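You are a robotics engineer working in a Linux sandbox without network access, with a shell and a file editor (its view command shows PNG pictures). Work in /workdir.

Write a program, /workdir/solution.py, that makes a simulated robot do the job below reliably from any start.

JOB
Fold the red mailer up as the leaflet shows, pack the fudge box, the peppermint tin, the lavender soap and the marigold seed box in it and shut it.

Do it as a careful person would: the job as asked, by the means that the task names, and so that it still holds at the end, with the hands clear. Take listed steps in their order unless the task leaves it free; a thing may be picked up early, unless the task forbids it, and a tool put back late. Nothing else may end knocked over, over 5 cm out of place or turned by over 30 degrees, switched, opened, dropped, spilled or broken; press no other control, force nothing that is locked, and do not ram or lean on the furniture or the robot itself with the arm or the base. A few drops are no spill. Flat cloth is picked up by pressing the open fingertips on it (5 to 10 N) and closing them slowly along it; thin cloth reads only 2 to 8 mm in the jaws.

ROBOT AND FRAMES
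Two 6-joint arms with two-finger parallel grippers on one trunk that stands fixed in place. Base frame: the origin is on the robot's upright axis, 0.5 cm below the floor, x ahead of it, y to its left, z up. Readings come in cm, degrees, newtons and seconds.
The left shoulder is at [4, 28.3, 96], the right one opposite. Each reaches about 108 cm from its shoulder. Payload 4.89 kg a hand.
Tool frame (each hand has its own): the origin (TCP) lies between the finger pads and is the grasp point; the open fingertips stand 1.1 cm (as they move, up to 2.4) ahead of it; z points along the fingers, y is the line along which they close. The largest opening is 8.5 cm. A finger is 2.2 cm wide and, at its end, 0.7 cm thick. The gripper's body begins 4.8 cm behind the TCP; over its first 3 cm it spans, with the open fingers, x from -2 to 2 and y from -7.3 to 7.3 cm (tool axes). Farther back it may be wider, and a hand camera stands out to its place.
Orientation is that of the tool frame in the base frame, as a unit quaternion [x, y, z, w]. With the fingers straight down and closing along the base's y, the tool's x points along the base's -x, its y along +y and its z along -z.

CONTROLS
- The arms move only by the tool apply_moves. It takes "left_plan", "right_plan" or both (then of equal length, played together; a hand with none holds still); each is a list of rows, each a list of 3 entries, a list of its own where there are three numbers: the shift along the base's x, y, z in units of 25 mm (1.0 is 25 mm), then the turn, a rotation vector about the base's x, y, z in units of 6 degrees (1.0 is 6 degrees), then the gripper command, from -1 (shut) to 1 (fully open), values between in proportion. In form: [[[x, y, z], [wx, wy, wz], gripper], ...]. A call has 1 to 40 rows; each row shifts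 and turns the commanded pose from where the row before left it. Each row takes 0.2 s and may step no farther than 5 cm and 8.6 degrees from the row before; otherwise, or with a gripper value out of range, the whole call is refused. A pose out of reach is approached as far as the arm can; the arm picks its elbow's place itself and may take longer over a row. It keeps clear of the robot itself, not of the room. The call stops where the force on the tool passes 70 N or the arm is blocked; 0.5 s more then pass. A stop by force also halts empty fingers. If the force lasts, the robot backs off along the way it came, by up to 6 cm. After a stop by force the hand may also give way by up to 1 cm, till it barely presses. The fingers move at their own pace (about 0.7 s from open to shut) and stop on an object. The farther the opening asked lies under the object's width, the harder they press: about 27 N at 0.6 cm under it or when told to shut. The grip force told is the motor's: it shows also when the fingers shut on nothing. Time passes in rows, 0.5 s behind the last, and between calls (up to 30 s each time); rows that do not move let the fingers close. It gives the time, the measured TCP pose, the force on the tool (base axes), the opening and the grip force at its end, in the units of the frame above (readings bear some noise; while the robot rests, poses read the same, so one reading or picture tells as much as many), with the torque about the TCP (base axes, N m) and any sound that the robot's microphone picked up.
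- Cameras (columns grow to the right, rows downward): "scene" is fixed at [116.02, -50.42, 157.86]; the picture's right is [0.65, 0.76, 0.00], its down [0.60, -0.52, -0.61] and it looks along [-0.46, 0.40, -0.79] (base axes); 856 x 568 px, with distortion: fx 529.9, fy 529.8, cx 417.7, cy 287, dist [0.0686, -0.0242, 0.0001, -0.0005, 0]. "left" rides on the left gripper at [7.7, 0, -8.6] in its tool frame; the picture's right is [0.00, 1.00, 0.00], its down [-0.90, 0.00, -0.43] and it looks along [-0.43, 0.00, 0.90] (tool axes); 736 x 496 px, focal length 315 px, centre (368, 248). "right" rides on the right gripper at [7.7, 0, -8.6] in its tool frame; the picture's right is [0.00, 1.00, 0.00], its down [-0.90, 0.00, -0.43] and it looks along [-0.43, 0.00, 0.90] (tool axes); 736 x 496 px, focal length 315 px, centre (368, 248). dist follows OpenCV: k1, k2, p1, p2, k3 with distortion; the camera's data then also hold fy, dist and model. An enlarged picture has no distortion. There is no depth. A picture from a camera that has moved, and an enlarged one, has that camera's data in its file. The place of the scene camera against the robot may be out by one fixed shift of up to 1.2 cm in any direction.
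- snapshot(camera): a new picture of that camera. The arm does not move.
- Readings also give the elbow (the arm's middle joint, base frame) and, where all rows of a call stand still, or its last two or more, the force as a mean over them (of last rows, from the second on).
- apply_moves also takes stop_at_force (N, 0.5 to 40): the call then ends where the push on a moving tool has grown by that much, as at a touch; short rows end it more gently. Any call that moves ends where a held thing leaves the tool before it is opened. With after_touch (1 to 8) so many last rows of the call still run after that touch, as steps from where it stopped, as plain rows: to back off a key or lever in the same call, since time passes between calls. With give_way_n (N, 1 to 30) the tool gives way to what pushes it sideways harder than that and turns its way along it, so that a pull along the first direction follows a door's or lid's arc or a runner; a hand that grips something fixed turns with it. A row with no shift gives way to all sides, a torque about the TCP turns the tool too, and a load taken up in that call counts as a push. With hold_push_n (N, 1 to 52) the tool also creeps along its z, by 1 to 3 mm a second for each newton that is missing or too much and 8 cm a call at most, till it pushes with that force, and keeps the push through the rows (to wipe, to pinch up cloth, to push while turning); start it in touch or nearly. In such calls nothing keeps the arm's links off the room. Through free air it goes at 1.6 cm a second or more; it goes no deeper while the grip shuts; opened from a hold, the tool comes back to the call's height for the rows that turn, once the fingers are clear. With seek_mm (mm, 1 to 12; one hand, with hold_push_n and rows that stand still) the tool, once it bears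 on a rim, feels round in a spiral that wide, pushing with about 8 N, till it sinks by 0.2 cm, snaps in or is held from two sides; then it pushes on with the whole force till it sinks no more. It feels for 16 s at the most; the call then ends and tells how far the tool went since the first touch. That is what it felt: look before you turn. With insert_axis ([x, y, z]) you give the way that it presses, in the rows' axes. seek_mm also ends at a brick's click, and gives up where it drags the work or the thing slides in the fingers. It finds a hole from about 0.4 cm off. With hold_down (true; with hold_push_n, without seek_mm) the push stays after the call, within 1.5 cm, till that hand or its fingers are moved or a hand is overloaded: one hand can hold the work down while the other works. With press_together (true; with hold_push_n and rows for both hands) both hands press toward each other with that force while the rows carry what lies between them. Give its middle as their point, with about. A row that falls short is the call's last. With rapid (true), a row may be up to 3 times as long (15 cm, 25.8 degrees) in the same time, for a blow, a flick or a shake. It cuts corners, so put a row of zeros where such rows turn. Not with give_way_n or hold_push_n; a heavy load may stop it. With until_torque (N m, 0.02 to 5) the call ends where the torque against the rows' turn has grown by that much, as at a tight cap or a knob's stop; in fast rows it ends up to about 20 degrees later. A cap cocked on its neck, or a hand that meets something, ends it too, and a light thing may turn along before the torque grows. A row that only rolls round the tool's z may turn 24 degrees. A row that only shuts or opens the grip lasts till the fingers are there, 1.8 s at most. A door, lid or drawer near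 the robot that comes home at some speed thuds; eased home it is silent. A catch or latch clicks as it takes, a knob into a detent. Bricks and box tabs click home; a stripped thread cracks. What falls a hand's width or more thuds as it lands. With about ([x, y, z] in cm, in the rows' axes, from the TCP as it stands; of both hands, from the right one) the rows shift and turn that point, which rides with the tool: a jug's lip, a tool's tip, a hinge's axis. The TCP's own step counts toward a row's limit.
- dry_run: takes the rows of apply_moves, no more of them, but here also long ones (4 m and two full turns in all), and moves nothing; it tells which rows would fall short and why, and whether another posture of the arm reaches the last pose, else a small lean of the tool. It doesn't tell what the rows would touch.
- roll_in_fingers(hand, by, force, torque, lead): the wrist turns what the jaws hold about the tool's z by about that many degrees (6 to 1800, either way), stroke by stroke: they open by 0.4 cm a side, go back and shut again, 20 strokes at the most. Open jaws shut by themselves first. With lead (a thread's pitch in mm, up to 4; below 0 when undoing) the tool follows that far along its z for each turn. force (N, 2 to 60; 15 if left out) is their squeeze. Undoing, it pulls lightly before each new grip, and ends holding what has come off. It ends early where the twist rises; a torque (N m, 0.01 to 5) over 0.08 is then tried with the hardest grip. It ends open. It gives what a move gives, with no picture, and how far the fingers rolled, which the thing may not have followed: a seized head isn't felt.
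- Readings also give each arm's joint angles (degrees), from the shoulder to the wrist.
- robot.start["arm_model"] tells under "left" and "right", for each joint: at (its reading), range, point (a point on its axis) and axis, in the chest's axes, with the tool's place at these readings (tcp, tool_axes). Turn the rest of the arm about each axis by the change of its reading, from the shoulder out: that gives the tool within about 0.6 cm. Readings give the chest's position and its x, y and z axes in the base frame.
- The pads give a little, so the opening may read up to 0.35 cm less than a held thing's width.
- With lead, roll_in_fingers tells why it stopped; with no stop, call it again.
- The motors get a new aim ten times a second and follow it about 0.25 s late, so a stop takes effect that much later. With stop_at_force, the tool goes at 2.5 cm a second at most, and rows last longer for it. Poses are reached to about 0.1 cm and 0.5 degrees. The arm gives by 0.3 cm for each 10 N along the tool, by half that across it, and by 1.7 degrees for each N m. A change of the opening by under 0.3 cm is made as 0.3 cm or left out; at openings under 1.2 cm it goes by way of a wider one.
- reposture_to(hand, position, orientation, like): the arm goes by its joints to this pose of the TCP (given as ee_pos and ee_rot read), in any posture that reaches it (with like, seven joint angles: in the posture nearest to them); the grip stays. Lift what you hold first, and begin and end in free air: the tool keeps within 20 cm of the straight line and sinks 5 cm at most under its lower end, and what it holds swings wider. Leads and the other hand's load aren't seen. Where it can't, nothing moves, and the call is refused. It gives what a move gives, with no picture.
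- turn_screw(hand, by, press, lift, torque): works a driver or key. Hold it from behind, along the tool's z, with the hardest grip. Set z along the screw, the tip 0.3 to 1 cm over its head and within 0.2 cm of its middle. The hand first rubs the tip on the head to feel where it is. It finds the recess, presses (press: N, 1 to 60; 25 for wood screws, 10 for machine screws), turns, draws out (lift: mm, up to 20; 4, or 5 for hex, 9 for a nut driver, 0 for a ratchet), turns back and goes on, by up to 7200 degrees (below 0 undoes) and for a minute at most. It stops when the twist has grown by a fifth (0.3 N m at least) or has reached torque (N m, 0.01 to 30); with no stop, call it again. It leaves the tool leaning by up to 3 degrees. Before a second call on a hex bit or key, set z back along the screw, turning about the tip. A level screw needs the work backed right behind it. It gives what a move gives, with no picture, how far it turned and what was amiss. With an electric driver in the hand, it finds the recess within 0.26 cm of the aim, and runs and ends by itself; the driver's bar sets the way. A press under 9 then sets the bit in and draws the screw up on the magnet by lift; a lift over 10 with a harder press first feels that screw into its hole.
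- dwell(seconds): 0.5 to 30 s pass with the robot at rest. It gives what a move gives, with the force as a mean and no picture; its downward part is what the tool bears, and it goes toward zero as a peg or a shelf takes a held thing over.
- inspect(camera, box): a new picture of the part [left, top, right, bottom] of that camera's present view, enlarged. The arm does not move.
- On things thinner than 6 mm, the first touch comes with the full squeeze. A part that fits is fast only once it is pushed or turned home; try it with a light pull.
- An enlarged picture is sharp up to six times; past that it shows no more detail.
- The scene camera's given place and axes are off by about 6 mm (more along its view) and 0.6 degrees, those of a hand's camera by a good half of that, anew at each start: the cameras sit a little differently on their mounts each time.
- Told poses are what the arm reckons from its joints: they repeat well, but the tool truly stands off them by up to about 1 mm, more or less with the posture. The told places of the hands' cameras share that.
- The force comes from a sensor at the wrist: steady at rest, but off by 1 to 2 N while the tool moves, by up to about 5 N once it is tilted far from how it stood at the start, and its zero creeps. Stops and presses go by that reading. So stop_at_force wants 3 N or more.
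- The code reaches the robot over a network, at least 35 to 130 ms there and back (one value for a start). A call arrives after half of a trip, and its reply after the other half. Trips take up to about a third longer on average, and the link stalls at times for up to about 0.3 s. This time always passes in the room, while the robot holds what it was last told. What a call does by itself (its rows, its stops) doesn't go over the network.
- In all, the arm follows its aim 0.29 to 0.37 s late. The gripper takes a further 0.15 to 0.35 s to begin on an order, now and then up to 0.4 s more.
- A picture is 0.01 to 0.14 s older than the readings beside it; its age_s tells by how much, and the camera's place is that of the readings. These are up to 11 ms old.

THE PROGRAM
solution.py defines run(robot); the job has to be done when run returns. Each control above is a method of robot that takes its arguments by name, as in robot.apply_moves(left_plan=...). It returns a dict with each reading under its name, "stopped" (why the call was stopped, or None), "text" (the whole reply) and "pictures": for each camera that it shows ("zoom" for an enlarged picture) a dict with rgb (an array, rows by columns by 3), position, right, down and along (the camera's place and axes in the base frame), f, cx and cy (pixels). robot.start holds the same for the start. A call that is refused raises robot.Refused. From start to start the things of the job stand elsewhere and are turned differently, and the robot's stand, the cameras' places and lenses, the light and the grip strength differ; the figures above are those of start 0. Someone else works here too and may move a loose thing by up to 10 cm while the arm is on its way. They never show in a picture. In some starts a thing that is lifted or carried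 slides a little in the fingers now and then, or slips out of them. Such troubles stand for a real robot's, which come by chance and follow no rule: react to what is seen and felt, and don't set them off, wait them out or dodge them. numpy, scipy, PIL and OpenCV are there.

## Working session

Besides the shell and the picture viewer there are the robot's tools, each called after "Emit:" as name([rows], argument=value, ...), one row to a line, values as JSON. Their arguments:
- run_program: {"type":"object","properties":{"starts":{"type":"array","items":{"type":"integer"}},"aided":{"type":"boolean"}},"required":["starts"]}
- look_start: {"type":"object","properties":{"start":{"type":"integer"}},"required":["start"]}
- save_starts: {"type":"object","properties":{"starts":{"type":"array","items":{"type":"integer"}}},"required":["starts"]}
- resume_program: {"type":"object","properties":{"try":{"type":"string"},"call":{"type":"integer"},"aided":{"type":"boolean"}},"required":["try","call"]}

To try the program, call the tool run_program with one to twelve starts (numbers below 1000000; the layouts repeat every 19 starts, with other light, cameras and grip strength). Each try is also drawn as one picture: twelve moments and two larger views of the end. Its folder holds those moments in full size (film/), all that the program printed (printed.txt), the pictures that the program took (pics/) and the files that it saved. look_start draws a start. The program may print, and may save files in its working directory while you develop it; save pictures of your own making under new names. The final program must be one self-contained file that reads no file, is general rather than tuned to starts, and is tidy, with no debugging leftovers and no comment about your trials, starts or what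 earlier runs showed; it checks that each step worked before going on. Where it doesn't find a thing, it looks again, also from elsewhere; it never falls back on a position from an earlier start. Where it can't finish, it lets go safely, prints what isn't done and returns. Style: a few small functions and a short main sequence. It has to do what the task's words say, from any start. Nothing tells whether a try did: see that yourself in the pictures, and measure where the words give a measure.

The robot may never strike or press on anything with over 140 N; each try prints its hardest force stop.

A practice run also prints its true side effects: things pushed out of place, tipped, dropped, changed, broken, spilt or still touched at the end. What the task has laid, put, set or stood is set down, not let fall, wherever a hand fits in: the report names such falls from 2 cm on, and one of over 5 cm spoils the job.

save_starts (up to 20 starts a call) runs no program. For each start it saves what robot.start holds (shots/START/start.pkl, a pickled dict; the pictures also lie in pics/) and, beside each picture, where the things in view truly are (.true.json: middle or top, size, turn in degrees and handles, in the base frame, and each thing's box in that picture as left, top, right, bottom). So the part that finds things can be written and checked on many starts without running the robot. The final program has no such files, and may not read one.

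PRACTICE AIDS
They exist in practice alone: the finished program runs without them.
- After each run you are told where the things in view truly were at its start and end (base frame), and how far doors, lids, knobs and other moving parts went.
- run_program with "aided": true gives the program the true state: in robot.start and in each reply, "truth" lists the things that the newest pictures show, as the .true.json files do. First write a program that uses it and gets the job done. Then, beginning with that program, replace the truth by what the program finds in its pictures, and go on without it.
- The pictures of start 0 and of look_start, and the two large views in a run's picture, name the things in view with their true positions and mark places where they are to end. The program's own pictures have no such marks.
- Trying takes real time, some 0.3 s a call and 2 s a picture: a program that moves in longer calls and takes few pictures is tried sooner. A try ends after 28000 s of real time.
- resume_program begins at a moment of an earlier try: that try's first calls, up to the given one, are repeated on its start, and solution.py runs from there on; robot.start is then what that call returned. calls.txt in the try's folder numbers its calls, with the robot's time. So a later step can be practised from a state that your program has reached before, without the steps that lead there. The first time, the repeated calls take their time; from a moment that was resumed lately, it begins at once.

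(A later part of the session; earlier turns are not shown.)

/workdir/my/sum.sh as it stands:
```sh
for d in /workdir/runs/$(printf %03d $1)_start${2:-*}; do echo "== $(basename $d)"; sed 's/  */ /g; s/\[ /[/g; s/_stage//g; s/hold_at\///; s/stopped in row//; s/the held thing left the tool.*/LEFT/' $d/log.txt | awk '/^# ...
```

Emit:
run_program(starts=[100,102,103,104,106,107,109,114,115,117], aided=true)

```text
start 100: the program ran to its end; ended at 1335 s after 750 calls; force stops 0; side effects: none; picture: runs/069_start100/film.png
truly, at the start (base frame, cm): red mailer middle [73.9, -4.4, 74.7], turned 18.0 degrees; fudge box middle [42.8, 13.9, 75.6], turned -149.0 degrees; red mailer inside top [73.8, -4.0, 74.8], turned 18.0 degrees; peppermint tin middle [44.3, 0.2, 75.5], turned 156.0 degrees; lavender soap middle [102.8, -14.0, 75.5], turned 33.0 degrees; marigold seed box middle [101.2, -5.8, 75.5], turned -26.0 degrees; mailer leaflet middle [68.5, 36.1, 87.8], turned -1.0 degrees; red mailer tuck flap middle [65.9, 20.1, 74.7], turned to -0.0 degrees (shut 90.0, open 0.0); red mailer lid middle [68.5, 12.2, 74.7], turned to -0.0 degrees (shut 90.0, open 0.0); red mailer right lid wing middle [78.4, 15.5, 74.7], turned to 0.0 degrees (shut 90.0, open 0.0); red mailer left lid wing middle [58.4, 9.0, 74.7], turned to 0.0 degrees (shut 90.0, open 0.0); red mailer back wall middle [71.2, 4.0, 74.7], turned to -0.0 degrees (shut 90.0, open 0.0); red mailer right back ear middle [82.1, 7.5, 74.7], turned to 0.0 degrees (shut 90.0, open 0.0); red mailer left front ear middle [65.7, -16.2, 74.7], turned to -0.0 degrees (shut 90.0, open 0.0); red mailer left back ear middle [60.3, 0.3, 74.7], turned to 0.0 degrees (shut 90.0, open 0.0);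 red mailer front wall middle [76.6, -12.7, 74.7], turned to 0.0 degrees (shut 90.0, open 0.0)
truly, at the end (base frame, cm): mailer leaflet middle [68.5, 36.1, 87.8], turned -1.0 degrees
truly, parts that move: red mailer tuck flap turns from 90 (shut) to 0 (open) degrees: -0 at the start, -0 to 115.9 on the way, 88.1 at the end; red mailer lid turns from 90 (shut) to 0 (open) degrees: -0 at the start, -12 to 91.5 on the way, 91.5 at the end; red mailer right lid wing turns from 90 (shut) to 0 (open) degrees: 0 at the start, 0 to 153.4 on the way, 89 at the end; red mailer left lid wing turns from 90 (shut) to 0 (open) degrees: 0 at the start, 0 to 153.6 on the way, 88.5 at the end; red mailer back wall turns from 90 (shut) to 0 (open) degrees: -0 at the start, -0 to 157.5 on the way, 90.9 at the end; red mailer right back ear turns from 90 (shut) to 0 (open) degrees: 0 at the start, -62.4 to 145.3 on the way, 89.5 at the end; red mailer left front ear turns from 90 (shut) to 0 (open) degrees: -0 at the start, -55.4 to 160.5 on the way, 89.5 at the end; red mailer left back ear turns from 90 (shut) to 0 (open) degrees: 0 at the start, -62.4 to 146.5 on the way, 89.5 at the end

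start 102: the program ran to its end; ended at 1239 s after 679 calls; force stops 0; side effects: none; picture: runs/069_start102/film.png
truly, at the start (base frame, cm): red mailer middle [63.4, -5.1, 75.0], turned -36.0 degrees; fudge box middle [33.6, -14.4, 75.8], turned -28.0 degrees; red mailer inside top [63.6, -4.8, 75.2], turned -36.0 degrees; peppermint tin middle [39.4, -3.8, 75.7], turned 94.0 degrees; lavender soap middle [104.2, -13.9, 75.9], turned 93.0 degrees; marigold seed box middle [96.8, 5.4, 75.8], turned 174.0 degrees; mailer leaflet middle [75.9, 33.2, 88.2], turned 0.0 degrees; red mailer left lid wing middle [65.1, 15.2, 75.0], turned to 0.0 degrees (shut 90.0, open 0.0); red mailer tuck flap middle [78.5, 15.7, 75.0], turned to -0.0 degrees (shut 90.0, open 0.0); red mailer right front ear middle [67.6, -18.9, 75.0], turned to -0.0 degrees (shut 90.0, open 0.0); red mailer lid middle [73.6, 9.0, 75.0], turned to -0.0 degrees (shut 90.0, open 0.0); red mailer front wall middle [58.3, -12.2, 75.0], turned to 0.0 degrees (shut 90.0, open 0.0); red mailer left back ear middle [59.2, 8.6, 75.0], turned to 0.0 degrees (shut 90.0, open 0.0); red mailer right outer wall middle [73.5, -12.5, 75.0], turned to -0.0 degrees (shut 90.0, open 0.0); red mailer right wall top middle [76.4, -14.5, 75.0], turned to 0.0 degrees (shut 90.0, open 0.0); red mailer back wall middle [68.6, 2.0, 75.0], turned to -0.0 degrees (shut 90.0, open 0.0)
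truly, at the end (base frame, cm): mailer leaflet middle [75.9, 33.2, 88.2], turned 0.0 degrees; black piano key middle [68.6, 60.6, 76.2], turned -94.0 degrees
truly, parts that move: red mailer left lid wing turns from 90 (shut) to 0 (open) degrees: 0 at the start, 0 to 151.6 on the way, 88.4 at the end; red mailer tuck flap turns from 90 (shut) to 0 (open) degrees: -0 at the start, -0 to 115.6 on the way, 88.1 at the end; red mailer right front ear turns from 90 (shut) to 0 (open) degrees: -0 at the start, -58.7 to 161.3 on the way, 89.5 at the end; red mailer lid turns from 90 (shut) to 0 (open) degrees: -0 at the start, -8.5 to 91.5 on the way, 91.5 at the end; red mailer front wall turns from 90 (shut) to 0 (open) degrees: 0 at the start, 0 to 155 on the way, 89.5 at the end; red mailer left back ear turns from 90 (shut) to 0 (open) degrees: 0 at the start, -62.6 to 147.6 on the way, 89.5 at the end; red mailer right outer wall turns from 90 (shut) to 0 (open) degrees: -0 at the start, -0.1 to 90.4 on the way, 89.6 at the end; red mailer right wall top turns from 90 (shut) to 0 (open) degrees: 0 at the start, -0.4 to 98 on the way, 91.9 at the end

start 103: the program ran to its end; ended at 1350 s after 741 calls; force stops 0; side effects: none; picture: runs/069_start103/film.png
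truly, at the start (base frame, cm): red mailer middle [68.8, -9.1, 75.1], turned 20.0 degrees; fudge box middle [26.8, -10.3, 76.0], turned 65.0 degrees; red mailer inside top [68.6, -8.7, 75.3], turned 20.0 degrees; peppermint tin middle [35.1, 2.4, 75.9], turned -82.0 degrees; lavender soap middle [97.8, -12.0, 76.0], turned 101.0 degrees; marigold seed box middle [90.7, -20.8, 75.8], turned 28.0 degrees; red mailer tuck flap middle [59.8, 15.0, 75.1], turned to -0.0 degrees (shut 90.0, open 0.0); red mailer left lid wing middle [52.8, 3.6, 75.1], turned to 0.0 degrees (shut 90.0, open 0.0); red mailer lid middle [62.7, 7.3, 75.1], turned to -0.0 degrees (shut 90.0, open 0.0); mailer leaflet middle [64.0, 32.9, 88.2], turned -1.0 degrees; red mailer back wall middle [65.7, -0.8, 75.1], turned to -0.0 degrees (shut 90.0, open 0.0); red mailer left back ear middle [55.0, -5.0, 75.1], turned to 0.0 degrees (shut 90.0, open 0.0); red mailer right lid wing middle [72.5, 11.0, 75.1], turned to 0.0 degrees (shut 90.0, open 0.0); red mailer right back ear middle [76.5, 3.1, 75.1], turned to 0.0 degrees (shut 90.0, open 0.0); red mailer left outer wall middle [57.1, -13.5, 75.1], turned to -0.0 degrees (shut 90.0, open 0.0); red mailer left front ear middle [61.1, -21.2, 75.1], turned to -0.0 degrees (shut 90.0, open 0.0)
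truly, at the end (base frame, cm): red mailer middle [53.9, -7.6, 75.1], turned -39.0 degrees; fudge box middle [51.6, -5.4, 76.3], turned -129.0 degrees; red mailer inside top [54.1, -7.3, 75.3], turned -39.0 degrees; peppermint tin middle [51.5, -4.9, 78.3], turned 49.0 degrees; lavender soap middle [56.8, -9.2, 76.3], turned -129.0 degrees; marigold seed box middle [56.9, -9.2, 78.2], turned 51.0 degrees; mailer leaflet middle [64.0, 32.9, 88.2], turned -1.0 degrees; red mailer tuck flap middle [53.7, -7.7, 93.2], turned to 44.9 degrees (shut 90.0, open 0.0); red mailer right lid wing middle [61.4, -11.6, 86.0], turned to 86.3 degrees (shut 90.0, open 0.0)
truly, parts that move: red mailer tuck flap turns from 90 (shut) to 0 (open) degrees: -0 at the start, -0 to 81 on the way, 44.9 at the end; red mailer left lid wing turns from 90 (shut) to 0 (open) degrees: 0 at the start, -0.5 to 150.4 on the way, 85 at the end; red mailer lid turns from 90 (shut) to 0 (open) degrees: -0 at the start, -12 to 33.6 on the way, 16.2 at the end; red mailer back wall turns from 90 (shut) to 0 (open) degrees: -0 at the start, -0 to 159.4 on the way, 91 at the end; red mailer left back ear turns from 90 (shut) to 0 (open) degrees: 0 at the start, -68.6 to 148.2 on the way, 89.5 at the end; red mailer right lid wing turns from 90 (shut) to 0 (open) degrees: 0 at the start, 0 to 151.3 on the way, 86.3 at the end; red mailer right back ear turns from 90 (shut) to 0 (open) degrees: 0 at the start, -68.6 to 148.2 on the way, 89.5 at the end; red mailer left outer wall turns from 90 (shut) to 0 (open) degrees: -0 at the start, -0 to 90.4 on the way, 89.6 at the end
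Stopped because a wing of the lid caught on a wall. Not done: shutting the lid.

start 104: the program ran to its end; ended at 1509 s after 793 calls; force stops 0; side effects: none; picture: runs/069_start104/film.png
truly, at the start (base frame, cm): red mailer middle [70.5, -40.2, 74.7], turned -123.0 degrees; fudge box middle [79.7, 3.7, 75.6], turned 54.0 degrees; red mailer inside top [70.8, -40.4, 74.8], turned -123.0 degrees; peppermint tin middle [75.8, -5.4, 75.5], turned -6.0 degrees; lavender soap middle [73.3, -66.4, 75.5], turned -54.0 degrees; marigold seed box middle [71.6, -81.5, 75.4], turned -171.0 degrees; red mailer right inner wall middle [59.8, -56.4, 74.7], turned to 0.0 degrees (shut 90.0, open 0.0); red mailer right wall top middle [61.7, -53.6, 74.7], turned to 0.0 degrees (shut 90.0, open 0.0); red mailer right front ear middle [56.9, -45.1, 74.7], turned to -0.0 degrees (shut 90.0, open 0.0); red mailer right outer wall middle [63.6, -50.7, 74.7], turned to -0.0 degrees (shut 90.0, open 0.0); red mailer right back ear middle [71.4, -54.6, 74.7], turned to 0.0 degrees (shut 90.0, open 0.0); red mailer left front ear middle [69.5, -25.9, 74.7], turned to -0.0 degrees (shut 90.0, open 0.0); red mailer front wall middle [63.1, -35.4, 74.7], turned to 0.0 degrees (shut 90.0, open 0.0); red mailer left inner wall middle [81.1, -24.0, 74.7], turned to 0.0 degrees (shut 90.0, open 0.0); red mailer left wall top middle [79.2, -26.9, 74.7], turned to 0.0 degrees (shut 90.0, open 0.0); red mailer right lid wing middle [79.3, -58.6, 74.7], turned to 0.0 degrees (shut 90.0, open 0.0)
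truly, at the end (base frame, cm): 
truly, parts that move: red mailer right inner wall turns from 90 (shut) to 0 (open) degrees: 0 at the start, 0 to 109.7 on the way, 88.6 at the end; red mailer right wall top turns from 90 (shut) to 0 (open) degrees: 0 at the start, -0.4 to 98 on the way, 90.7 at the end; red mailer right front ear turns from 90 (shut) to 0 (open) degrees: -0 at the start, -58.3 to 161.4 on the way, 89.5 at the end; red mailer right outer wall turns from 90 (shut) to 0 (open) degrees: -0 at the start, -0.3 to 90.3 on the way, 89.6 at the end; red mailer right back ear turns from 90 (shut) to 0 (open) degrees: 0 at the start, -51.7 to 146 on the way, 89.5 at the end; red mailer left front ear turns from 90 (shut) to 0 (open) degrees: -0 at the start, -58.3 to 158.9 on the way, 89.5 at the end; red mailer front wall turns from 90 (shut) to 0 (open) degrees: 0 at the start, 0 to 155 on the way, 89.3 at the end; red mailer left inner wall turns from 90 (shut) to 0 (open) degrees: 0 at the start, -0.2 to 109.8 on the way, 87 at the end

start 106: the program ran to its end; ended at 1583 s after 901 calls; force stops 0; side effects: none; picture: runs/069_start106/film.png
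truly, at the start (base frame, cm): red mailer middle [71.0, -7.6, 74.3], turned -12.0 degrees; fudge box middle [30.1, -8.2, 75.1], turned 38.0 degrees; red mailer inside top [71.1, -7.2, 74.4], turned -12.0 degrees; peppermint tin middle [43.5, -15.7, 75.0], turned 93.0 degrees; lavender soap middle [105.2, -6.6, 75.2], turned 12.0 degrees; marigold seed box middle [92.7, 10.8, 75.1], turned 132.0 degrees; mailer leaflet middle [67.2, 34.8, 87.4], turned 1.0 degrees; red mailer left lid wing middle [64.4, 11.7, 74.3], turned to 0.0 degrees (shut 90.0, open 0.0); red mailer left back ear middle [61.6, 3.3, 74.3], turned to 0.0 degrees (shut 90.0, open 0.0); red mailer left inner wall middle [52.0, -3.5, 74.3], turned to 0.0 degrees (shut 90.0, open 0.0); red mailer left wall top middle [55.3, -4.2, 74.3], turned to 0.0 degrees (shut 90.0, open 0.0); red mailer tuck flap middle [76.4, 17.6, 74.3], turned to -0.0 degrees (shut 90.0, open 0.0); red mailer lid middle [74.6, 9.5, 74.3], turned to -0.0 degrees (shut 90.0, open 0.0); red mailer left outer wall middle [58.8, -4.9, 74.3], turned to -0.0 degrees (shut 90.0, open 0.0); red mailer left front ear middle [57.9, -13.6, 74.3], turned to -0.0 degrees (shut 90.0, open 0.0); red mailer back wall middle [72.8, 1.1, 74.3], turned to -0.0 degrees (shut 90.0, open 0.0)
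truly, at the end (base frame, cm): mailer leaflet middle [67.2, 34.8, 87.4], turned 1.0 degrees; note d piano key middle [56.2, 65.5, 74.9], turned -89.0 degrees
truly, parts that move: red mailer left lid wing turns from 90 (shut) to 0 (open) degrees: 0 at the start, 0 to 150.7 on the way, 89 at the end; red mailer left back ear turns from 90 (shut) to 0 (open) degrees: 0 at the start, -53.8 to 147.4 on the way, 89.5 at the end; red mailer left inner wall turns from 90 (shut) to 0 (open) degrees: 0 at the start, 0 to 109.8 on the way, 85.4 at the end; red mailer left wall top turns from 90 (shut) to 0 (open) degrees: 0 at the start, 0 to 98.1 on the way, 94.1 at the end; red mailer tuck flap turns from 90 (shut) to 0 (open) degrees: -0 at the start, -0 to 115.5 on the way, 88.2 at the end; red mailer lid turns from 90 (shut) to 0 (open) degrees: -0 at the start, -3.4 to 91.4 on the way, 91.4 at the end; red mailer left outer wall turns from 90 (shut) to 0 (open) degrees: -0 at the start, -0 to 90.4 on the way, 89.6 at the end; red mailer left front ear turns from 90 (shut) to 0 (open) degrees: -0 at the start, -59.1 to 160.1 on the way, 89.5 at the end

start 107: the program ran to its end; ended at 1441 s after 831 calls; force stops 0; side effects: none; picture: runs/069_start107/film.png
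truly, at the start (base frame, cm): red mailer middle [64.2, -28.5, 74.2], turned 15.0 degrees; fudge box middle [44.6, -4.8, 75.0], turned -112.0 degrees; red mailer inside top [64.0, -28.1, 74.4], turned 15.0 degrees; peppermint tin middle [32.0, -23.0, 75.0], turned -24.0 degrees; lavender soap middle [94.2, -35.1, 75.1], turned 33.0 degrees; marigold seed box middle [103.3, -9.2, 74.9], turned -49.0 degrees; mailer leaflet middle [67.0, 15.2, 87.3], turned -5.0 degrees; red mailer left inner wall middle [45.4, -33.5, 74.2], turned to 0.0 degrees (shut 90.0, open 0.0); red mailer left wall top middle [48.7, -32.6, 74.2], turned to 0.0 degrees (shut 90.0, open 0.0); red mailer left front ear middle [55.3, -39.8, 74.2], turned to -0.0 degrees (shut 90.0, open 0.0); red mailer left outer wall middle [52.1, -31.7, 74.2], turned to -0.0 degrees (shut 90.0, open 0.0); red mailer tuck flap middle [57.5, -3.6, 74.2], turned to -0.0 degrees (shut 90.0, open 0.0); red mailer left back ear middle [50.8, -23.1, 74.2], turned to 0.0 degrees (shut 90.0, open 0.0); red mailer front wall middle [66.4, -37.0, 74.2], turned to 0.0 degrees (shut 90.0, open 0.0); red mailer right lid wing middle [69.8, -8.9, 74.2], turned to 0.0 degrees (shut 90.0, open 0.0); red mailer lid middle [59.6, -11.6, 74.2], turned to -0.0 degrees (shut 90.0, open 0.0)
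truly, at the end (base frame, cm): note d piano key middle [61.7, 47.1, 74.9], turned -96.0 degrees; black piano key middle [63.6, 41.4, 75.4], turned -96.0 degrees; note a piano key middle [62.2, 52.4, 74.9], turned -96.0 degrees; black piano key middle [65.2, 57.6, 75.4], turned -96.0 degrees
truly, parts that move: red mailer left inner wall turns from 90 (shut) to 0 (open) degrees: 0 at the start, 0 to 104.5 on the way, 85.5 at the end; red mailer left wall top turns from 90 (shut) to 0 (open) degrees: 0 at the start, 0 to 98 on the way, 94.4 at the end; red mailer left front ear turns from 90 (shut) to 0 (open) degrees: -0 at the start, -60.4 to 157.7 on the way, 89.5 at the end; red mailer left outer wall turns from 90 (shut) to 0 (open) degrees: -0 at the start, -0 to 90.4 on the way, 89.6 at the end; red mailer tuck flap turns from 90 (shut) to 0 (open) degrees: -0 at the start, -0 to 113.2 on the way, 88.1 at the end; red mailer left back ear turns from 90 (shut) to 0 (open) degrees: 0 at the start, -67.1 to 148.2 on the way, 89.5 at the end; red mailer front wall turns from 90 (shut) to 0 (open) degrees: 0 at the start, 0 to 155.6 on the way, 89.4 at the end; red mailer right lid wing turns from 90 (shut) to 0 (open) degrees: 0 at the start, 0 to 154.1 on the way, 89 at the end

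start 109: the program ran to its end; ended at 942 s after 533 calls; force stops 0; side effects: none; picture: runs/069_start109/film.png
truly, at the start (base frame, cm): red mailer middle [58.1, -49.9, 75.0], turned -31.0 degrees; fudge box middle [46.5, -18.3, 75.9], turned 9.0 degrees; red mailer inside top [58.3, -49.6, 75.1], turned -31.0 degrees; peppermint tin middle [57.1, -20.5, 75.7], turned 172.0 degrees; lavender soap middle [93.9, -58.4, 75.9], turned -160.0 degrees; marigold seed box middle [77.4, -76.0, 75.7], turned -101.0 degrees; red mailer front wall middle [53.7, -57.5, 75.0], turned to 0.0 degrees (shut 90.0, open 0.0); red mailer right front ear middle [63.6, -63.2, 75.0], turned to -0.0 degrees (shut 90.0, open 0.0); red mailer left front ear middle [43.8, -51.5, 75.0], turned to -0.0 degrees (shut 90.0, open 0.0); red mailer right outer wall middle [68.9, -56.3, 75.0], turned to -0.0 degrees (shut 90.0, open 0.0); red mailer left outer wall middle [47.4, -43.6, 75.0], turned to -0.0 degrees (shut 90.0, open 0.0); red mailer back wall middle [62.6, -42.3, 75.0], turned to -0.0 degrees (shut 90.0, open 0.0); red mailer right wall top middle [71.9, -58.1, 75.0], turned to 0.0 degrees (shut 90.0, open 0.0); red mailer left wall top middle [44.4, -41.8, 75.0], turned to 0.0 degrees (shut 90.0, open 0.0); red mailer right back ear middle [72.4, -48.3, 75.0], turned to 0.0 degrees (shut 90.0, open 0.0); red mailer right inner wall middle [74.8, -59.8, 75.0], turned to 0.0 degrees (shut 90.0, open 0.0)
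truly, at the end (base frame, cm): red mailer middle [54.1, -10.0, 75.0], turned -67.0 degrees; fudge box middle [90.3, -46.9, 75.9], turned -3.0 degrees; red mailer inside top [54.5, -9.8, 75.1], turned -67.0 degrees; peppermint tin middle [88.4, -69.0, 75.7], turned 162.0 degrees; lavender soap middle [93.9, -58.4, 75.9], turned -160.0 degrees; marigold seed box middle [77.4, -76.0, 75.7], turned -101.0 degrees; red mailer right lid wing middle [64.4, -17.1, 86.7], turned to 0.4 degrees (shut 90.0, open 0.0); red mailer right wall top middle [59.3, -22.1, 80.3], turned to 47.7 degrees (shut 90.0, open 0.0); red mailer right inner wall middle [58.1, -19.4, 81.7], turned to 59.0 degrees (shut 90.0, open 0.0); red mailer tuck flap middle [60.2, -7.4, 95.0], turned to 0.8 degrees (shut 90.0, open 0.0); red mailer right front ear middle [54.7, -19.4, 78.0], turned to 93.8 degrees (shut 90.0, open 0.0); red mailer right outer wall middle [58.6, -20.4, 77.5], turned to 51.8 degrees (shut 90.0, open 0.0)
truly, parts that move: red mailer front wall turns from 90 (shut) to 0 (open) degrees: 0 at the start, 0 to 156.3 on the way, 89.2 at the end; red mailer right front ear turns from 90 (shut) to 0 (open) degrees: -0 at the start, -62.7 to 162.3 on the way, 93.8 at the end; red mailer left front ear turns from 90 (shut) to 0 (open) degrees: -0 at the start, -62.7 to 158.1 on the way, 91.2 at the end; red mailer right outer wall turns from 90 (shut) to 0 (open) degrees: -0 at the start, -0.4 to 90.7 on the way, 51.8 at the end; red mailer left outer wall turns from 90 (shut) to 0 (open) degrees: -0 at the start, -0 to 87.7 on the way, 43.4 at the end; red mailer back wall turns from 90 (shut) to 0 (open) degrees: -0 at the start, -0 to 153.8 on the way, 80.4 at the end; red mailer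 right wall top turns from 90 (shut) to 0 (open) degrees: 0 at the start, -0.6 to 91.9 on the way, 47.7 at the end; red mailer left wall top turns from 90 (shut) to 0 (open) degrees: 0 at the start, -0.1 to 7.8 on the way, 1.2 at the end
Stopped because the side's inner half caught on something. Not done: locking the right side, locking the left side, the right lid wing, the left lid wing, the tuck flap, packing the fudge box, packing the peppermint tin, packing the lavender soap, packing the marigold seed box, shutting the lid.

start 114: the program ran to its end; ended at 1505 s after 793 calls; force stops 0; side effects: none; picture: runs/069_start114/film.png
truly, at the start (base frame, cm): red mailer middle [69.3, -11.0, 74.7], turned -24.0 degrees; fudge box middle [27.6, -10.3, 75.5], turned 25.0 degrees; red mailer inside top [69.5, -10.7, 74.8], turned -24.0 degrees; peppermint tin middle [47.9, 10.3, 75.4], turned 142.0 degrees; lavender soap middle [107.8, -23.0, 75.6], turned -62.0 degrees; marigold seed box middle [97.4, -13.9, 75.5], turned -35.0 degrees; mailer leaflet middle [69.9, 28.2, 87.8], turned -7.0 degrees; red mailer left lid wing middle [67.0, 9.2, 74.7], turned to 0.0 degrees (shut 90.0, open 0.0); red mailer front wall middle [65.7, -19.0, 74.7], turned to 0.0 degrees (shut 90.0, open 0.0); red mailer right front ear middle [76.2, -23.7, 74.7], turned to -0.0 degrees (shut 90.0, open 0.0); red mailer left back ear middle [62.5, 1.6, 74.7], turned to 0.0 degrees (shut 90.0, open 0.0); red mailer left inner wall middle [51.7, -3.0, 74.7], turned to 0.0 degrees (shut 90.0, open 0.0); red mailer left wall top middle [54.8, -4.4, 74.7], turned to 0.0 degrees (shut 90.0, open 0.0); red mailer left front ear middle [55.3, -14.1, 74.7], turned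 to -0.0 degrees (shut 90.0, open 0.0); red mailer left outer wall middle [57.9, -5.8, 74.7], turned to -0.0 degrees (shut 90.0, open 0.0); red mailer lid middle [76.6, 4.9, 74.7], turned to -0.0 degrees (shut 90.0, open 0.0)
truly, at the end (base frame, cm): mailer leaflet middle [69.9, 28.2, 87.8], turned -7.0 degrees; black piano key middle [64.2, 54.8, 75.9], turned -96.0 degrees
truly, parts that move: red mailer left lid wing turns from 90 (shut) to 0 (open) degrees: 0 at the start, 0 to 153.7 on the way, 88.2 at the end; red mailer front wall turns from 90 (shut) to 0 (open) degrees: 0 at the start, 0 to 156.8 on the way, 89.5 at the end; red mailer right front ear turns from 90 (shut) to 0 (open) degrees: -0 at the start, -64.3 to 159.7 on the way, 89.5 at the end; red mailer left back ear turns from 90 (shut) to 0 (open) degrees: 0 at the start, -68.6 to 146.9 on the way, 89.5 at the end; red mailer left inner wall turns from 90 (shut) to 0 (open) degrees: 0 at the start, 0 to 106.5 on the way, 86.1 at the end; red mailer left wall top turns from 90 (shut) to 0 (open) degrees: 0 at the start, 0 to 98.5 on the way, 94.1 at the end; red mailer left front ear turns from 90 (shut) to 0 (open) degrees: -0 at the start, -64.3 to 161.1 on the way, 89.5 at the end; red mailer left outer wall turns from 90 (shut) to 0 (open) degrees: -0 at the start, -0 to 90.4 on the way, 89.6 at the end

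start 115: the program ran to its end; ended at 908 s after 486 calls; force stops 0; side effects: none; picture: runs/069_start115/film.png
truly, at the start (base frame, cm): red mailer middle [72.5, -5.5, 73.9], turned -10.0 degrees; fudge box middle [33.3, 6.1, 74.8], turned 86.0 degrees; red mailer inside top [72.6, -5.1, 74.0], turned -10.0 degrees; peppermint tin middle [44.1, -11.5, 74.7], turned 99.0 degrees; lavender soap middle [96.2, 7.0, 74.8], turned 144.0 degrees; marigold seed box middle [103.5, -3.5, 74.7], turned 76.0 degrees; mailer leaflet middle [74.1, 36.5, 87.0], turned -6.0 degrees; red mailer left front ear middle [59.6, -12.0, 73.9], turned to -0.0 degrees (shut 90.0, open 0.0); red mailer left lid wing middle [65.2, 13.6, 73.9], turned to 0.0 degrees (shut 90.0, open 0.0); red mailer tuck flap middle [77.0, 19.8, 73.9], turned to -0.0 degrees (shut 90.0, open 0.0); red mailer front wall middle [70.9, -14.1, 73.9], turned to 0.0 degrees (shut 90.0, open 0.0); red mailer left outer wall middle [60.2, -3.3, 73.9], turned to -0.0 degrees (shut 90.0, open 0.0); red mailer lid middle [75.6, 11.7, 73.9], turned to -0.0 degrees (shut 90.0, open 0.0); red mailer left wall top middle [56.7, -2.6, 73.9], turned to 0.0 degrees (shut 90.0, open 0.0); red mailer left inner wall middle [53.4, -2.0, 73.9], turned to 0.0 degrees (shut 90.0, open 0.0); red mailer left back ear middle [62.7, 5.1, 73.9], turned to 0.0 degrees (shut 90.0, open 0.0)
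truly, at the end (base frame, cm): red mailer middle [59.0, -2.8, 73.9], turned -63.0 degrees; fudge box middle [31.9, -8.8, 74.8], turned 117.0 degrees; red mailer inside top [59.4, -2.6, 74.0], turned -63.0 degrees; peppermint tin middle [44.1, -11.5, 74.7], turned 99.0 degrees; lavender soap middle [96.2, 7.0, 74.8], turned 144.0 degrees; marigold seed box middle [103.5, -3.5, 74.7], turned 76.0 degrees; mailer leaflet middle [74.1, 36.5, 87.0], turned -6.0 degrees
truly, parts that move: red mailer left front ear turns from 90 (shut) to 0 (open) degrees: -0 at the start, -63 to 158.7 on the way, 90.9 at the end; red mailer left lid wing turns from 90 (shut) to 0 (open) degrees: 0 at the start, 0 to 0.1 on the way, 0.1 at the end; red mailer tuck flap turns from 90 (shut) to 0 (open) degrees: -0 at the start, -0 to 2.1 on the way, 0.9 at the end; red mailer front wall turns from 90 (shut) to 0 (open) degrees: 0 at the start, 0 to 156.4 on the way, 89.6 at the end; red mailer left outer wall turns from 90 (shut) to 0 (open) degrees: -0 at the start, -0 to 86.6 on the way, 41.2 at the end; red mailer lid turns from 90 (shut) to 0 (open) degrees: -0 at the start, -12.8 to 12.3 on the way, 1.4 at the end; red mailer left wall top turns from 90 (shut) to 0 (open) degrees: 0 at the start, 0 to 11.7 on the way, 1.1 at the end; red mailer left inner wall turns from 90 (shut) to 0 (open) degrees: 0 at the start, 0 to 10.8 on the way, 1.1 at the end
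Stopped because the side's inner half caught on something. Not done: locking the right side, locking the left side, the right lid wing, the left lid wing, the tuck flap, packing the fudge box, packing the peppermint tin, packing the lavender soap, packing the marigold seed box, shutting the lid.

start 117: the program ran to its end; ended at 1251 s after 679 calls; force stops 0; side effects: none; picture: runs/069_start117/film.png
truly, at the start (base frame, cm): red mailer middle [69.7, -4.1, 73.7], turned -1.0 degrees; fudge box middle [33.9, -8.0, 74.6], turned -54.0 degrees; red mailer inside top [69.7, -3.7, 73.9], turned -1.0 degrees; peppermint tin middle [49.2, 14.8, 74.5], turned -118.0 degrees; lavender soap middle [89.2, -14.9, 74.6], turned -79.0 degrees; marigold seed box middle [101.6, 2.8, 74.4], turned -19.0 degrees; red mailer left lid wing middle [59.5, 13.6, 73.7], turned to 0.0 degrees (shut 90.0, open 0.0); red mailer tuck flap middle [70.1, 21.6, 73.7], turned to -0.0 degrees (shut 90.0, open 0.0); mailer leaflet middle [79.2, 35.0, 86.9], turned -4.0 degrees; red mailer lid middle [70.0, 13.4, 73.7], turned to -0.0 degrees (shut 90.0, open 0.0); red mailer left back ear middle [58.3, 4.8, 73.7], turned to 0.0 degrees (shut 90.0, open 0.0); red mailer back wall middle [69.8, 4.7, 73.7], turned to -0.0 degrees (shut 90.0, open 0.0); red mailer left front ear middle [58.0, -12.5, 73.7], turned to -0.0 degrees (shut 90.0, open 0.0); red mailer right lid wing middle [80.5, 13.2, 73.7], turned to 0.0 degrees (shut 90.0, open 0.0); red mailer front wall middle [69.5, -12.8, 73.7], turned to 0.0 degrees (shut 90.0, open 0.0); red mailer left outer wall middle [57.2, -3.8, 73.7], turned to -0.0 degrees (shut 90.0, open 0.0)
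truly, at the end (base frame, cm): red mailer middle [56.4, -3.2, 73.7], turned -60.0 degrees; mailer leaflet middle [79.2, 35.0, 86.9], turned -4.0 degrees
truly, parts that move: red mailer left lid wing turns from 90 (shut) to 0 (open) degrees: 0 at the start, 0 to 154.1 on the way, 88.7 at the end; red mailer tuck flap turns from 90 (shut) to 0 (open) degrees: -0 at the start, -0 to 114.2 on the way, 88.1 at the end; red mailer lid turns from 90 (shut) to 0 (open) degrees: -0 at the start, -11.4 to 91.5 on the way, 91.5 at the end; red mailer left back ear turns from 90 (shut) to 0 (open) degrees: 0 at the start, -67.7 to 148.8 on the way, 89.5 at the end; red mailer back wall turns from 90 (shut) to 0 (open) degrees: -0 at the start, -0 to 159.1 on the way, 90.9 at the end; red mailer left front ear turns from 90 (shut) to 0 (open) degrees: -0 at the start, -58.5 to 158 on the way, 89.5 at the end; red mailer right lid wing turns from 90 (shut) to 0 (open) degrees: 0 at the start, 0 to 153 on the way, 89 at the end; red mailer front wall turns from 90 (shut) to 0 (open) degrees: 0 at the start, 0 to 155 on the way, 89.5 at the end
```

```bash
cd /workdir && sh my/sum.sh 69 | grep -vE 'LEFT|MOVED [0-9]* shut'
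```

```text
== 069_start100
#16 END 750 t=1334 bw=91 fw=89 lbe=90 lfe=90 liw=85 llw=88 low=90 lwt=95 l=92 rbe=90 rfe=90 riw=87 rlw=89 row=90 rwt=92 tf=88
== 069_start102
#3  MOVED 162 ear/clear_zone/move_aside/pick_up/travel/see peppermint tin [-4.8 -2.8 0. ]
#16 END 679 t=1239 bw=91 fw=90 lbe=90 lfe=90 liw=86 llw=88 low=90 lwt=94 l=92 rbe=90 rfe=90 riw=88 rlw=89 row=90 rwt=92 tf=88
== 069_start103
#16  TROUBLE 658 a wing of the lid caught on a wall ['shut', 'lid', 'close_lid']
#16 shutting the lid call 669 t=1230
#16  TROUBLE 683 a wing of the lid caught on a wall ['shut', 'lid', 'close_lid']
#16 shutting the lid call 694 t=1271
#16  TROUBLE 708 a wing of the lid caught on a wall ['shut', 'lid', 'close_lid']
#16 shutting the lid call 719 t=1310
#16  TROUBLE 733 a wing of the lid caught on a wall ['shut', 'lid', 'close_lid']
#16 PRINT Stopped because a wing of the lid caught on a wall. 
#16 END 741 t=1350 bw=91 fw=90 lbe=90 lfe=90 liw=85 llw=85 low=90 lwt=94 l=16 rbe=90 rfe=90 riw=86 rlw=86 row=90 rwt=93 tf=45
== 069_start104
#16 END 793 t=1508 bw=91 fw=89 lbe=90 lfe=90 liw=87 llw=88 low=90 lwt=93 l=91 rbe=90 rfe=90 riw=89 rlw=89 row=90 rwt=91 tf=88
== 069_start106
#1  MOVED 21 front/push_blank/clear_zone/move_aside/pick_up/travel/see marigold seed box [-0.9 7.8 0. ]
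#16  TROUBLE 807 a wing of the lid caught on a wall ['shut', 'lid', 'close_lid']
#16 shutting the lid call 818 t=1439
#16  TROUBLE 832 a wing of the lid caught on a wall ['shut', 'lid', 'close_lid']
#16 shutting the lid call 843 t=1480
#16  TROUBLE 857 a wing of the lid caught on a wall ['shut', 'lid', 'close_lid']
#16 shutting the lid call 868 t=1522
#16 END 901 t=1583 bw=91 fw=89 lbe=90 lfe=90 liw=85 llw=89 low=90 lwt=94 l=91 rbe=90 rfe=90 riw=87 rlw=89 row=90 rwt=93 tf=88
== 069_start107
#16 END 831 t=1440 bw=91 fw=89 lbe=90 lfe=90 liw=86 llw=88 low=90 lwt=94 l=92 rbe=90 rfe=90 riw=87 rlw=89 row=90 rwt=92 tf=88
== 069_start109
#7  TROUBLE 399 the tabs did not click home ['roll']
#7 locking the right side call 407 t=706
#7  TROUBLE 447 the tabs did not click home ['roll']
#7 locking the right side call 455 t=793
#7  TROUBLE 496 the tabs did not click home ['roll']
#7 locking the right side call 504 t=883
#7  TROUBLE 525 the side's inner half caught on something ['roll', 'roll_side']
#7 PRINT Stopped because the side's inner half caught on something. 
#7 END 533 t=942 bw=80 fw=89 lbe=86 lfe=91 low=43 l=10 rbe=84 rfe=94 riw=59 row=52 rwt=48
== 069_start114
#7  TROUBLE 301 the side's inner half caught on something ['roll', 'roll_side']
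#7 locking the right side call 309 t=601
#8  TROUBLE 381 the jaws read 4.15 cm on 3 layers of card ['roll', 'roll_side', 'expect']
#8 locking the left side call 389 t=767
#16 END 793 t=1504 bw=91 fw=90 lbe=90 lfe=90 liw=86 llw=88 low=90 lwt=94 l=91 rbe=90 rfe=90 riw=88 rlw=89 row=90 rwt=92 tf=88
== 069_start115
#7  TROUBLE 371 the tabs did not click home ['roll']
#7 locking the right side call 379 t=688
#7  TROUBLE 420 the tabs did not click home ['roll']
#7 locking the right side call 428 t=782
#7  TROUBLE 449 the side's inner half caught on something ['roll', 'roll_side']
#7 locking the right side call 457 t=845
#7  TROUBLE 478 the side's inner half caught on something ['roll', 'roll_side']
#7 PRINT Stopped because the side's inner half caught on something. 
#7 END 486 t=908 bw=83 fw=90 lbe=84 lfe=91 low=41 rbe=82 rfe=92 riw=64 row=50 rwt=39
== 069_start117
#16 END 679 t=1251 bw=91 fw=90 lbe=90 lfe=90 liw=86 llw=89 low=90 lwt=94 l=92 rbe=90 rfe=90 riw=87 rlw=89 row=90 rwt=92 tf=88
```

```bash
cd /workdir && ls && wc -l src/* && cat src/j_fold.py
```

```text
dev
my
pics
runs
shots
solution.py
src
start0
  225 src/a_geom.py
   62 src/b_rig.py
   83 src/c_model.py
  188 src/d_vision.py
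  114 src/e_things.py
  211 src/f_room.py
  301 src/g_poses.py
  218 src/h_goods.py
  239 src/i_place.py
  140 src/j_fold.py
   63 src/k_main.py
 1844 total
# ---------------------------------------------------------------- stages of the folding

def measure(room, expected):
    """Note the angles of creases as the pictures show them."""
    if expected:
        mailer, views = room.mailer, room.look()
        mailer.angles.update(expected)
        locate(room, views)
        for name in expected:
            mailer.angles[name] = fold_angle(views, mailer, name, room.leaflet)


def work(side, hold, *strokes):
    """An entry for Needs.work, with only those poses that differ clearly."""
    poses = Rehearsal(side, *strokes).poses
    distinct = {(*np.round(pose.backed(24).p / 3), *np.round(4 * pose.R[:, 0])): pose for pose in poses}
    return side, list(distinct.values()), hold


def front_stage(room):
    angle = room.mailer.angles.get("front", 0)
    needs = min((Needs([work(s, floor_press(-s), fold_front)], (vec(0, 12),), (vec(3.5 * s, -13),)) for s in SIDES),
                key=lambda needs: best_place(room, needs)[0])
    if angle < 12:
        room.work_spot = best_place(room, back_needs(-1))[1].origin
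        push_blank(room, needs)
        calibrate(room)
    s, _, press = needs.work[0]
    room.hand(-s).press(press)
    fold_front(room.hand(s), angle)
    room.mailer.angles.update({("front ear", k): EARS_BENT_OUT for k in SIDES})
    room.hand(-s).release()


def back_needs(s):
    tilts = [floor_tilt(s, angle) for angle in (0, 35, 70)]
    return Needs([(-s, [back_press(-s), side_press(-s)], tilts[0]), (s, tilts, back_press(-s)),
                  (-s, [back_press(-s).raised(14)], tilts[1]), work(s, side_press(-s), fold_back)],
                 (vec(-18 * s, 0), vec(0, 14)))


def crease_back(room, hand, holder):
    """Start the back crease by tilting the floor up, so that the lid comes off the table."""
    s = hand.side
    hand.go(floor_tilt(s, 0).raised(0.1))
    holder.press(back_press(-s))
    hand.go(*(floor_tilt(s, angle) for angle in np.linspace(0, 70, 9)))
    hand.wait(2)
    hand.go(*(floor_tilt(s, angle) for angle in np.linspace(70, 36, 5)))
    holder.release()
    holder.go(back_press(-s).raised(14))
    hand.go(*(floor_tilt(s, angle) for angle in np.linspace(36, 0, 5)))
    hand.expect(1)
    measure(room, {"back": 33})
    if room.mailer.angles["back"] < 18:
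        raise Trouble("the back crease did not give")


def back_stage(room):
    mailer = room.mailer
    s = min(SIDES, key=lambda s: best_place(room, back_needs(s))[0])
    hand, holder = hold_at(room, back_needs(s)), room.hand(-s)
    if mailer.angles.get("back", 0) < 40:
        crease_back(room, hand, holder)
    holder.press(side_press(-s))
    hand.unpinch()
    for peak in (157, 163):
        fold_back(hand, mailer.angles["back"], peak)
        mailer.angles.update({("back ear", k): EARS_BENT_OUT for k in SIDES})
        rest(room, s)
        measure(room, {"back": 90})
        if not 18 <= mailer.angles["back"] < 87:
            break
    holder.release()


def ear_stage(room, s):
    strokes = [partial(fold_ear, end=end) for end, name in ((1, "back ear"), (-1, "front ear"))
               if room.mailer.angles[name, s] < 66] or [right_back]
    holder = hold_at(room, Needs([work(s, front_grip(-s), *strokes)]))
    for stroke in strokes:
        stroke(room.hand(s))
    holder.unpinch()


def raise_stage(room, s):
    holder = hold_at(room, Needs([work(s, front_grip(-s), raise_side)], pried=(vec(23 * s, 0),)))
    raise_side(room.hand(s), room.mailer.angles.get(("outer", s), 0))
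    holder.unpinch()


def roll_stage(room, s):
    hand, angles = room.hand(s), room.mailer.angles
    grip, strokes = (side_grip(-s), []) if ("inner", -s) in angles else (front_grip(-s), [right_back])
    holder = hold_at(room, Needs([work(s, grip, *strokes, roll_side, seat_tabs)]))
    if strokes:
        right_back(hand)
        angles["back"] = 88
    try:
        roll_side(hand, 7 if ("inner", s) in angles else 11)
        angles.update({(name, s): 90 for name in ("outer", "top", "inner", "front ear", "back ear")}, back=90)
        seat_tabs(hand)
        if room.rig.clicks < 2:
            seat_tabs(hand, (9.1, 8.75))
        if room.rig.clicks < 2:
            raise Trouble("the tabs did not click home")
    except Trouble:
        # A side that is not locked springs open and stays bent like a hook.
        angles.update({("outer", s): 51, ("top", s): 45, ("inner", s): 45})
        raise
    room.rig.clicks = 0
    holder.unpinch()


def wing_stage(room, s):
    holder = hold_at(room, Needs([work(s, side_grip(-s), fold_wing)]))
    fold_wing(room.hand(s))
    holder.unpinch()


def lid_stage(room, stroke):
    """Work on the lid, at a place where the mailer can be packed as well."""
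    packing = [pose for s in SIDES for pose in way_in(Good("any", vec(0, 0)), s)]
    needs = Needs([(1, packing[:1], side_grip(-1)), work(1, top_press(-1), fold_tuck, close_lid),
                   (1, packing, None), (-1, packing, None)], (vec(0, -10),))
    if not lies_at(room.mailer, best_place(room, needs)[1]):
        hold_at(room, needs).unpinch()
    room.hand(-1).press(top_press(-1))
    stroke(room.hand(1))
    room.hand(-1).release()


def shut(room):
    angles = room.mailer.angles
    if angles.get("lid", 90) < 15:  # An earlier try did not get the wings in.
        for s in SIDES:
            wing_stage(room, s)
    lid_stage(room, partial(close_lid, angle=angles.get("lid", 0)))
```

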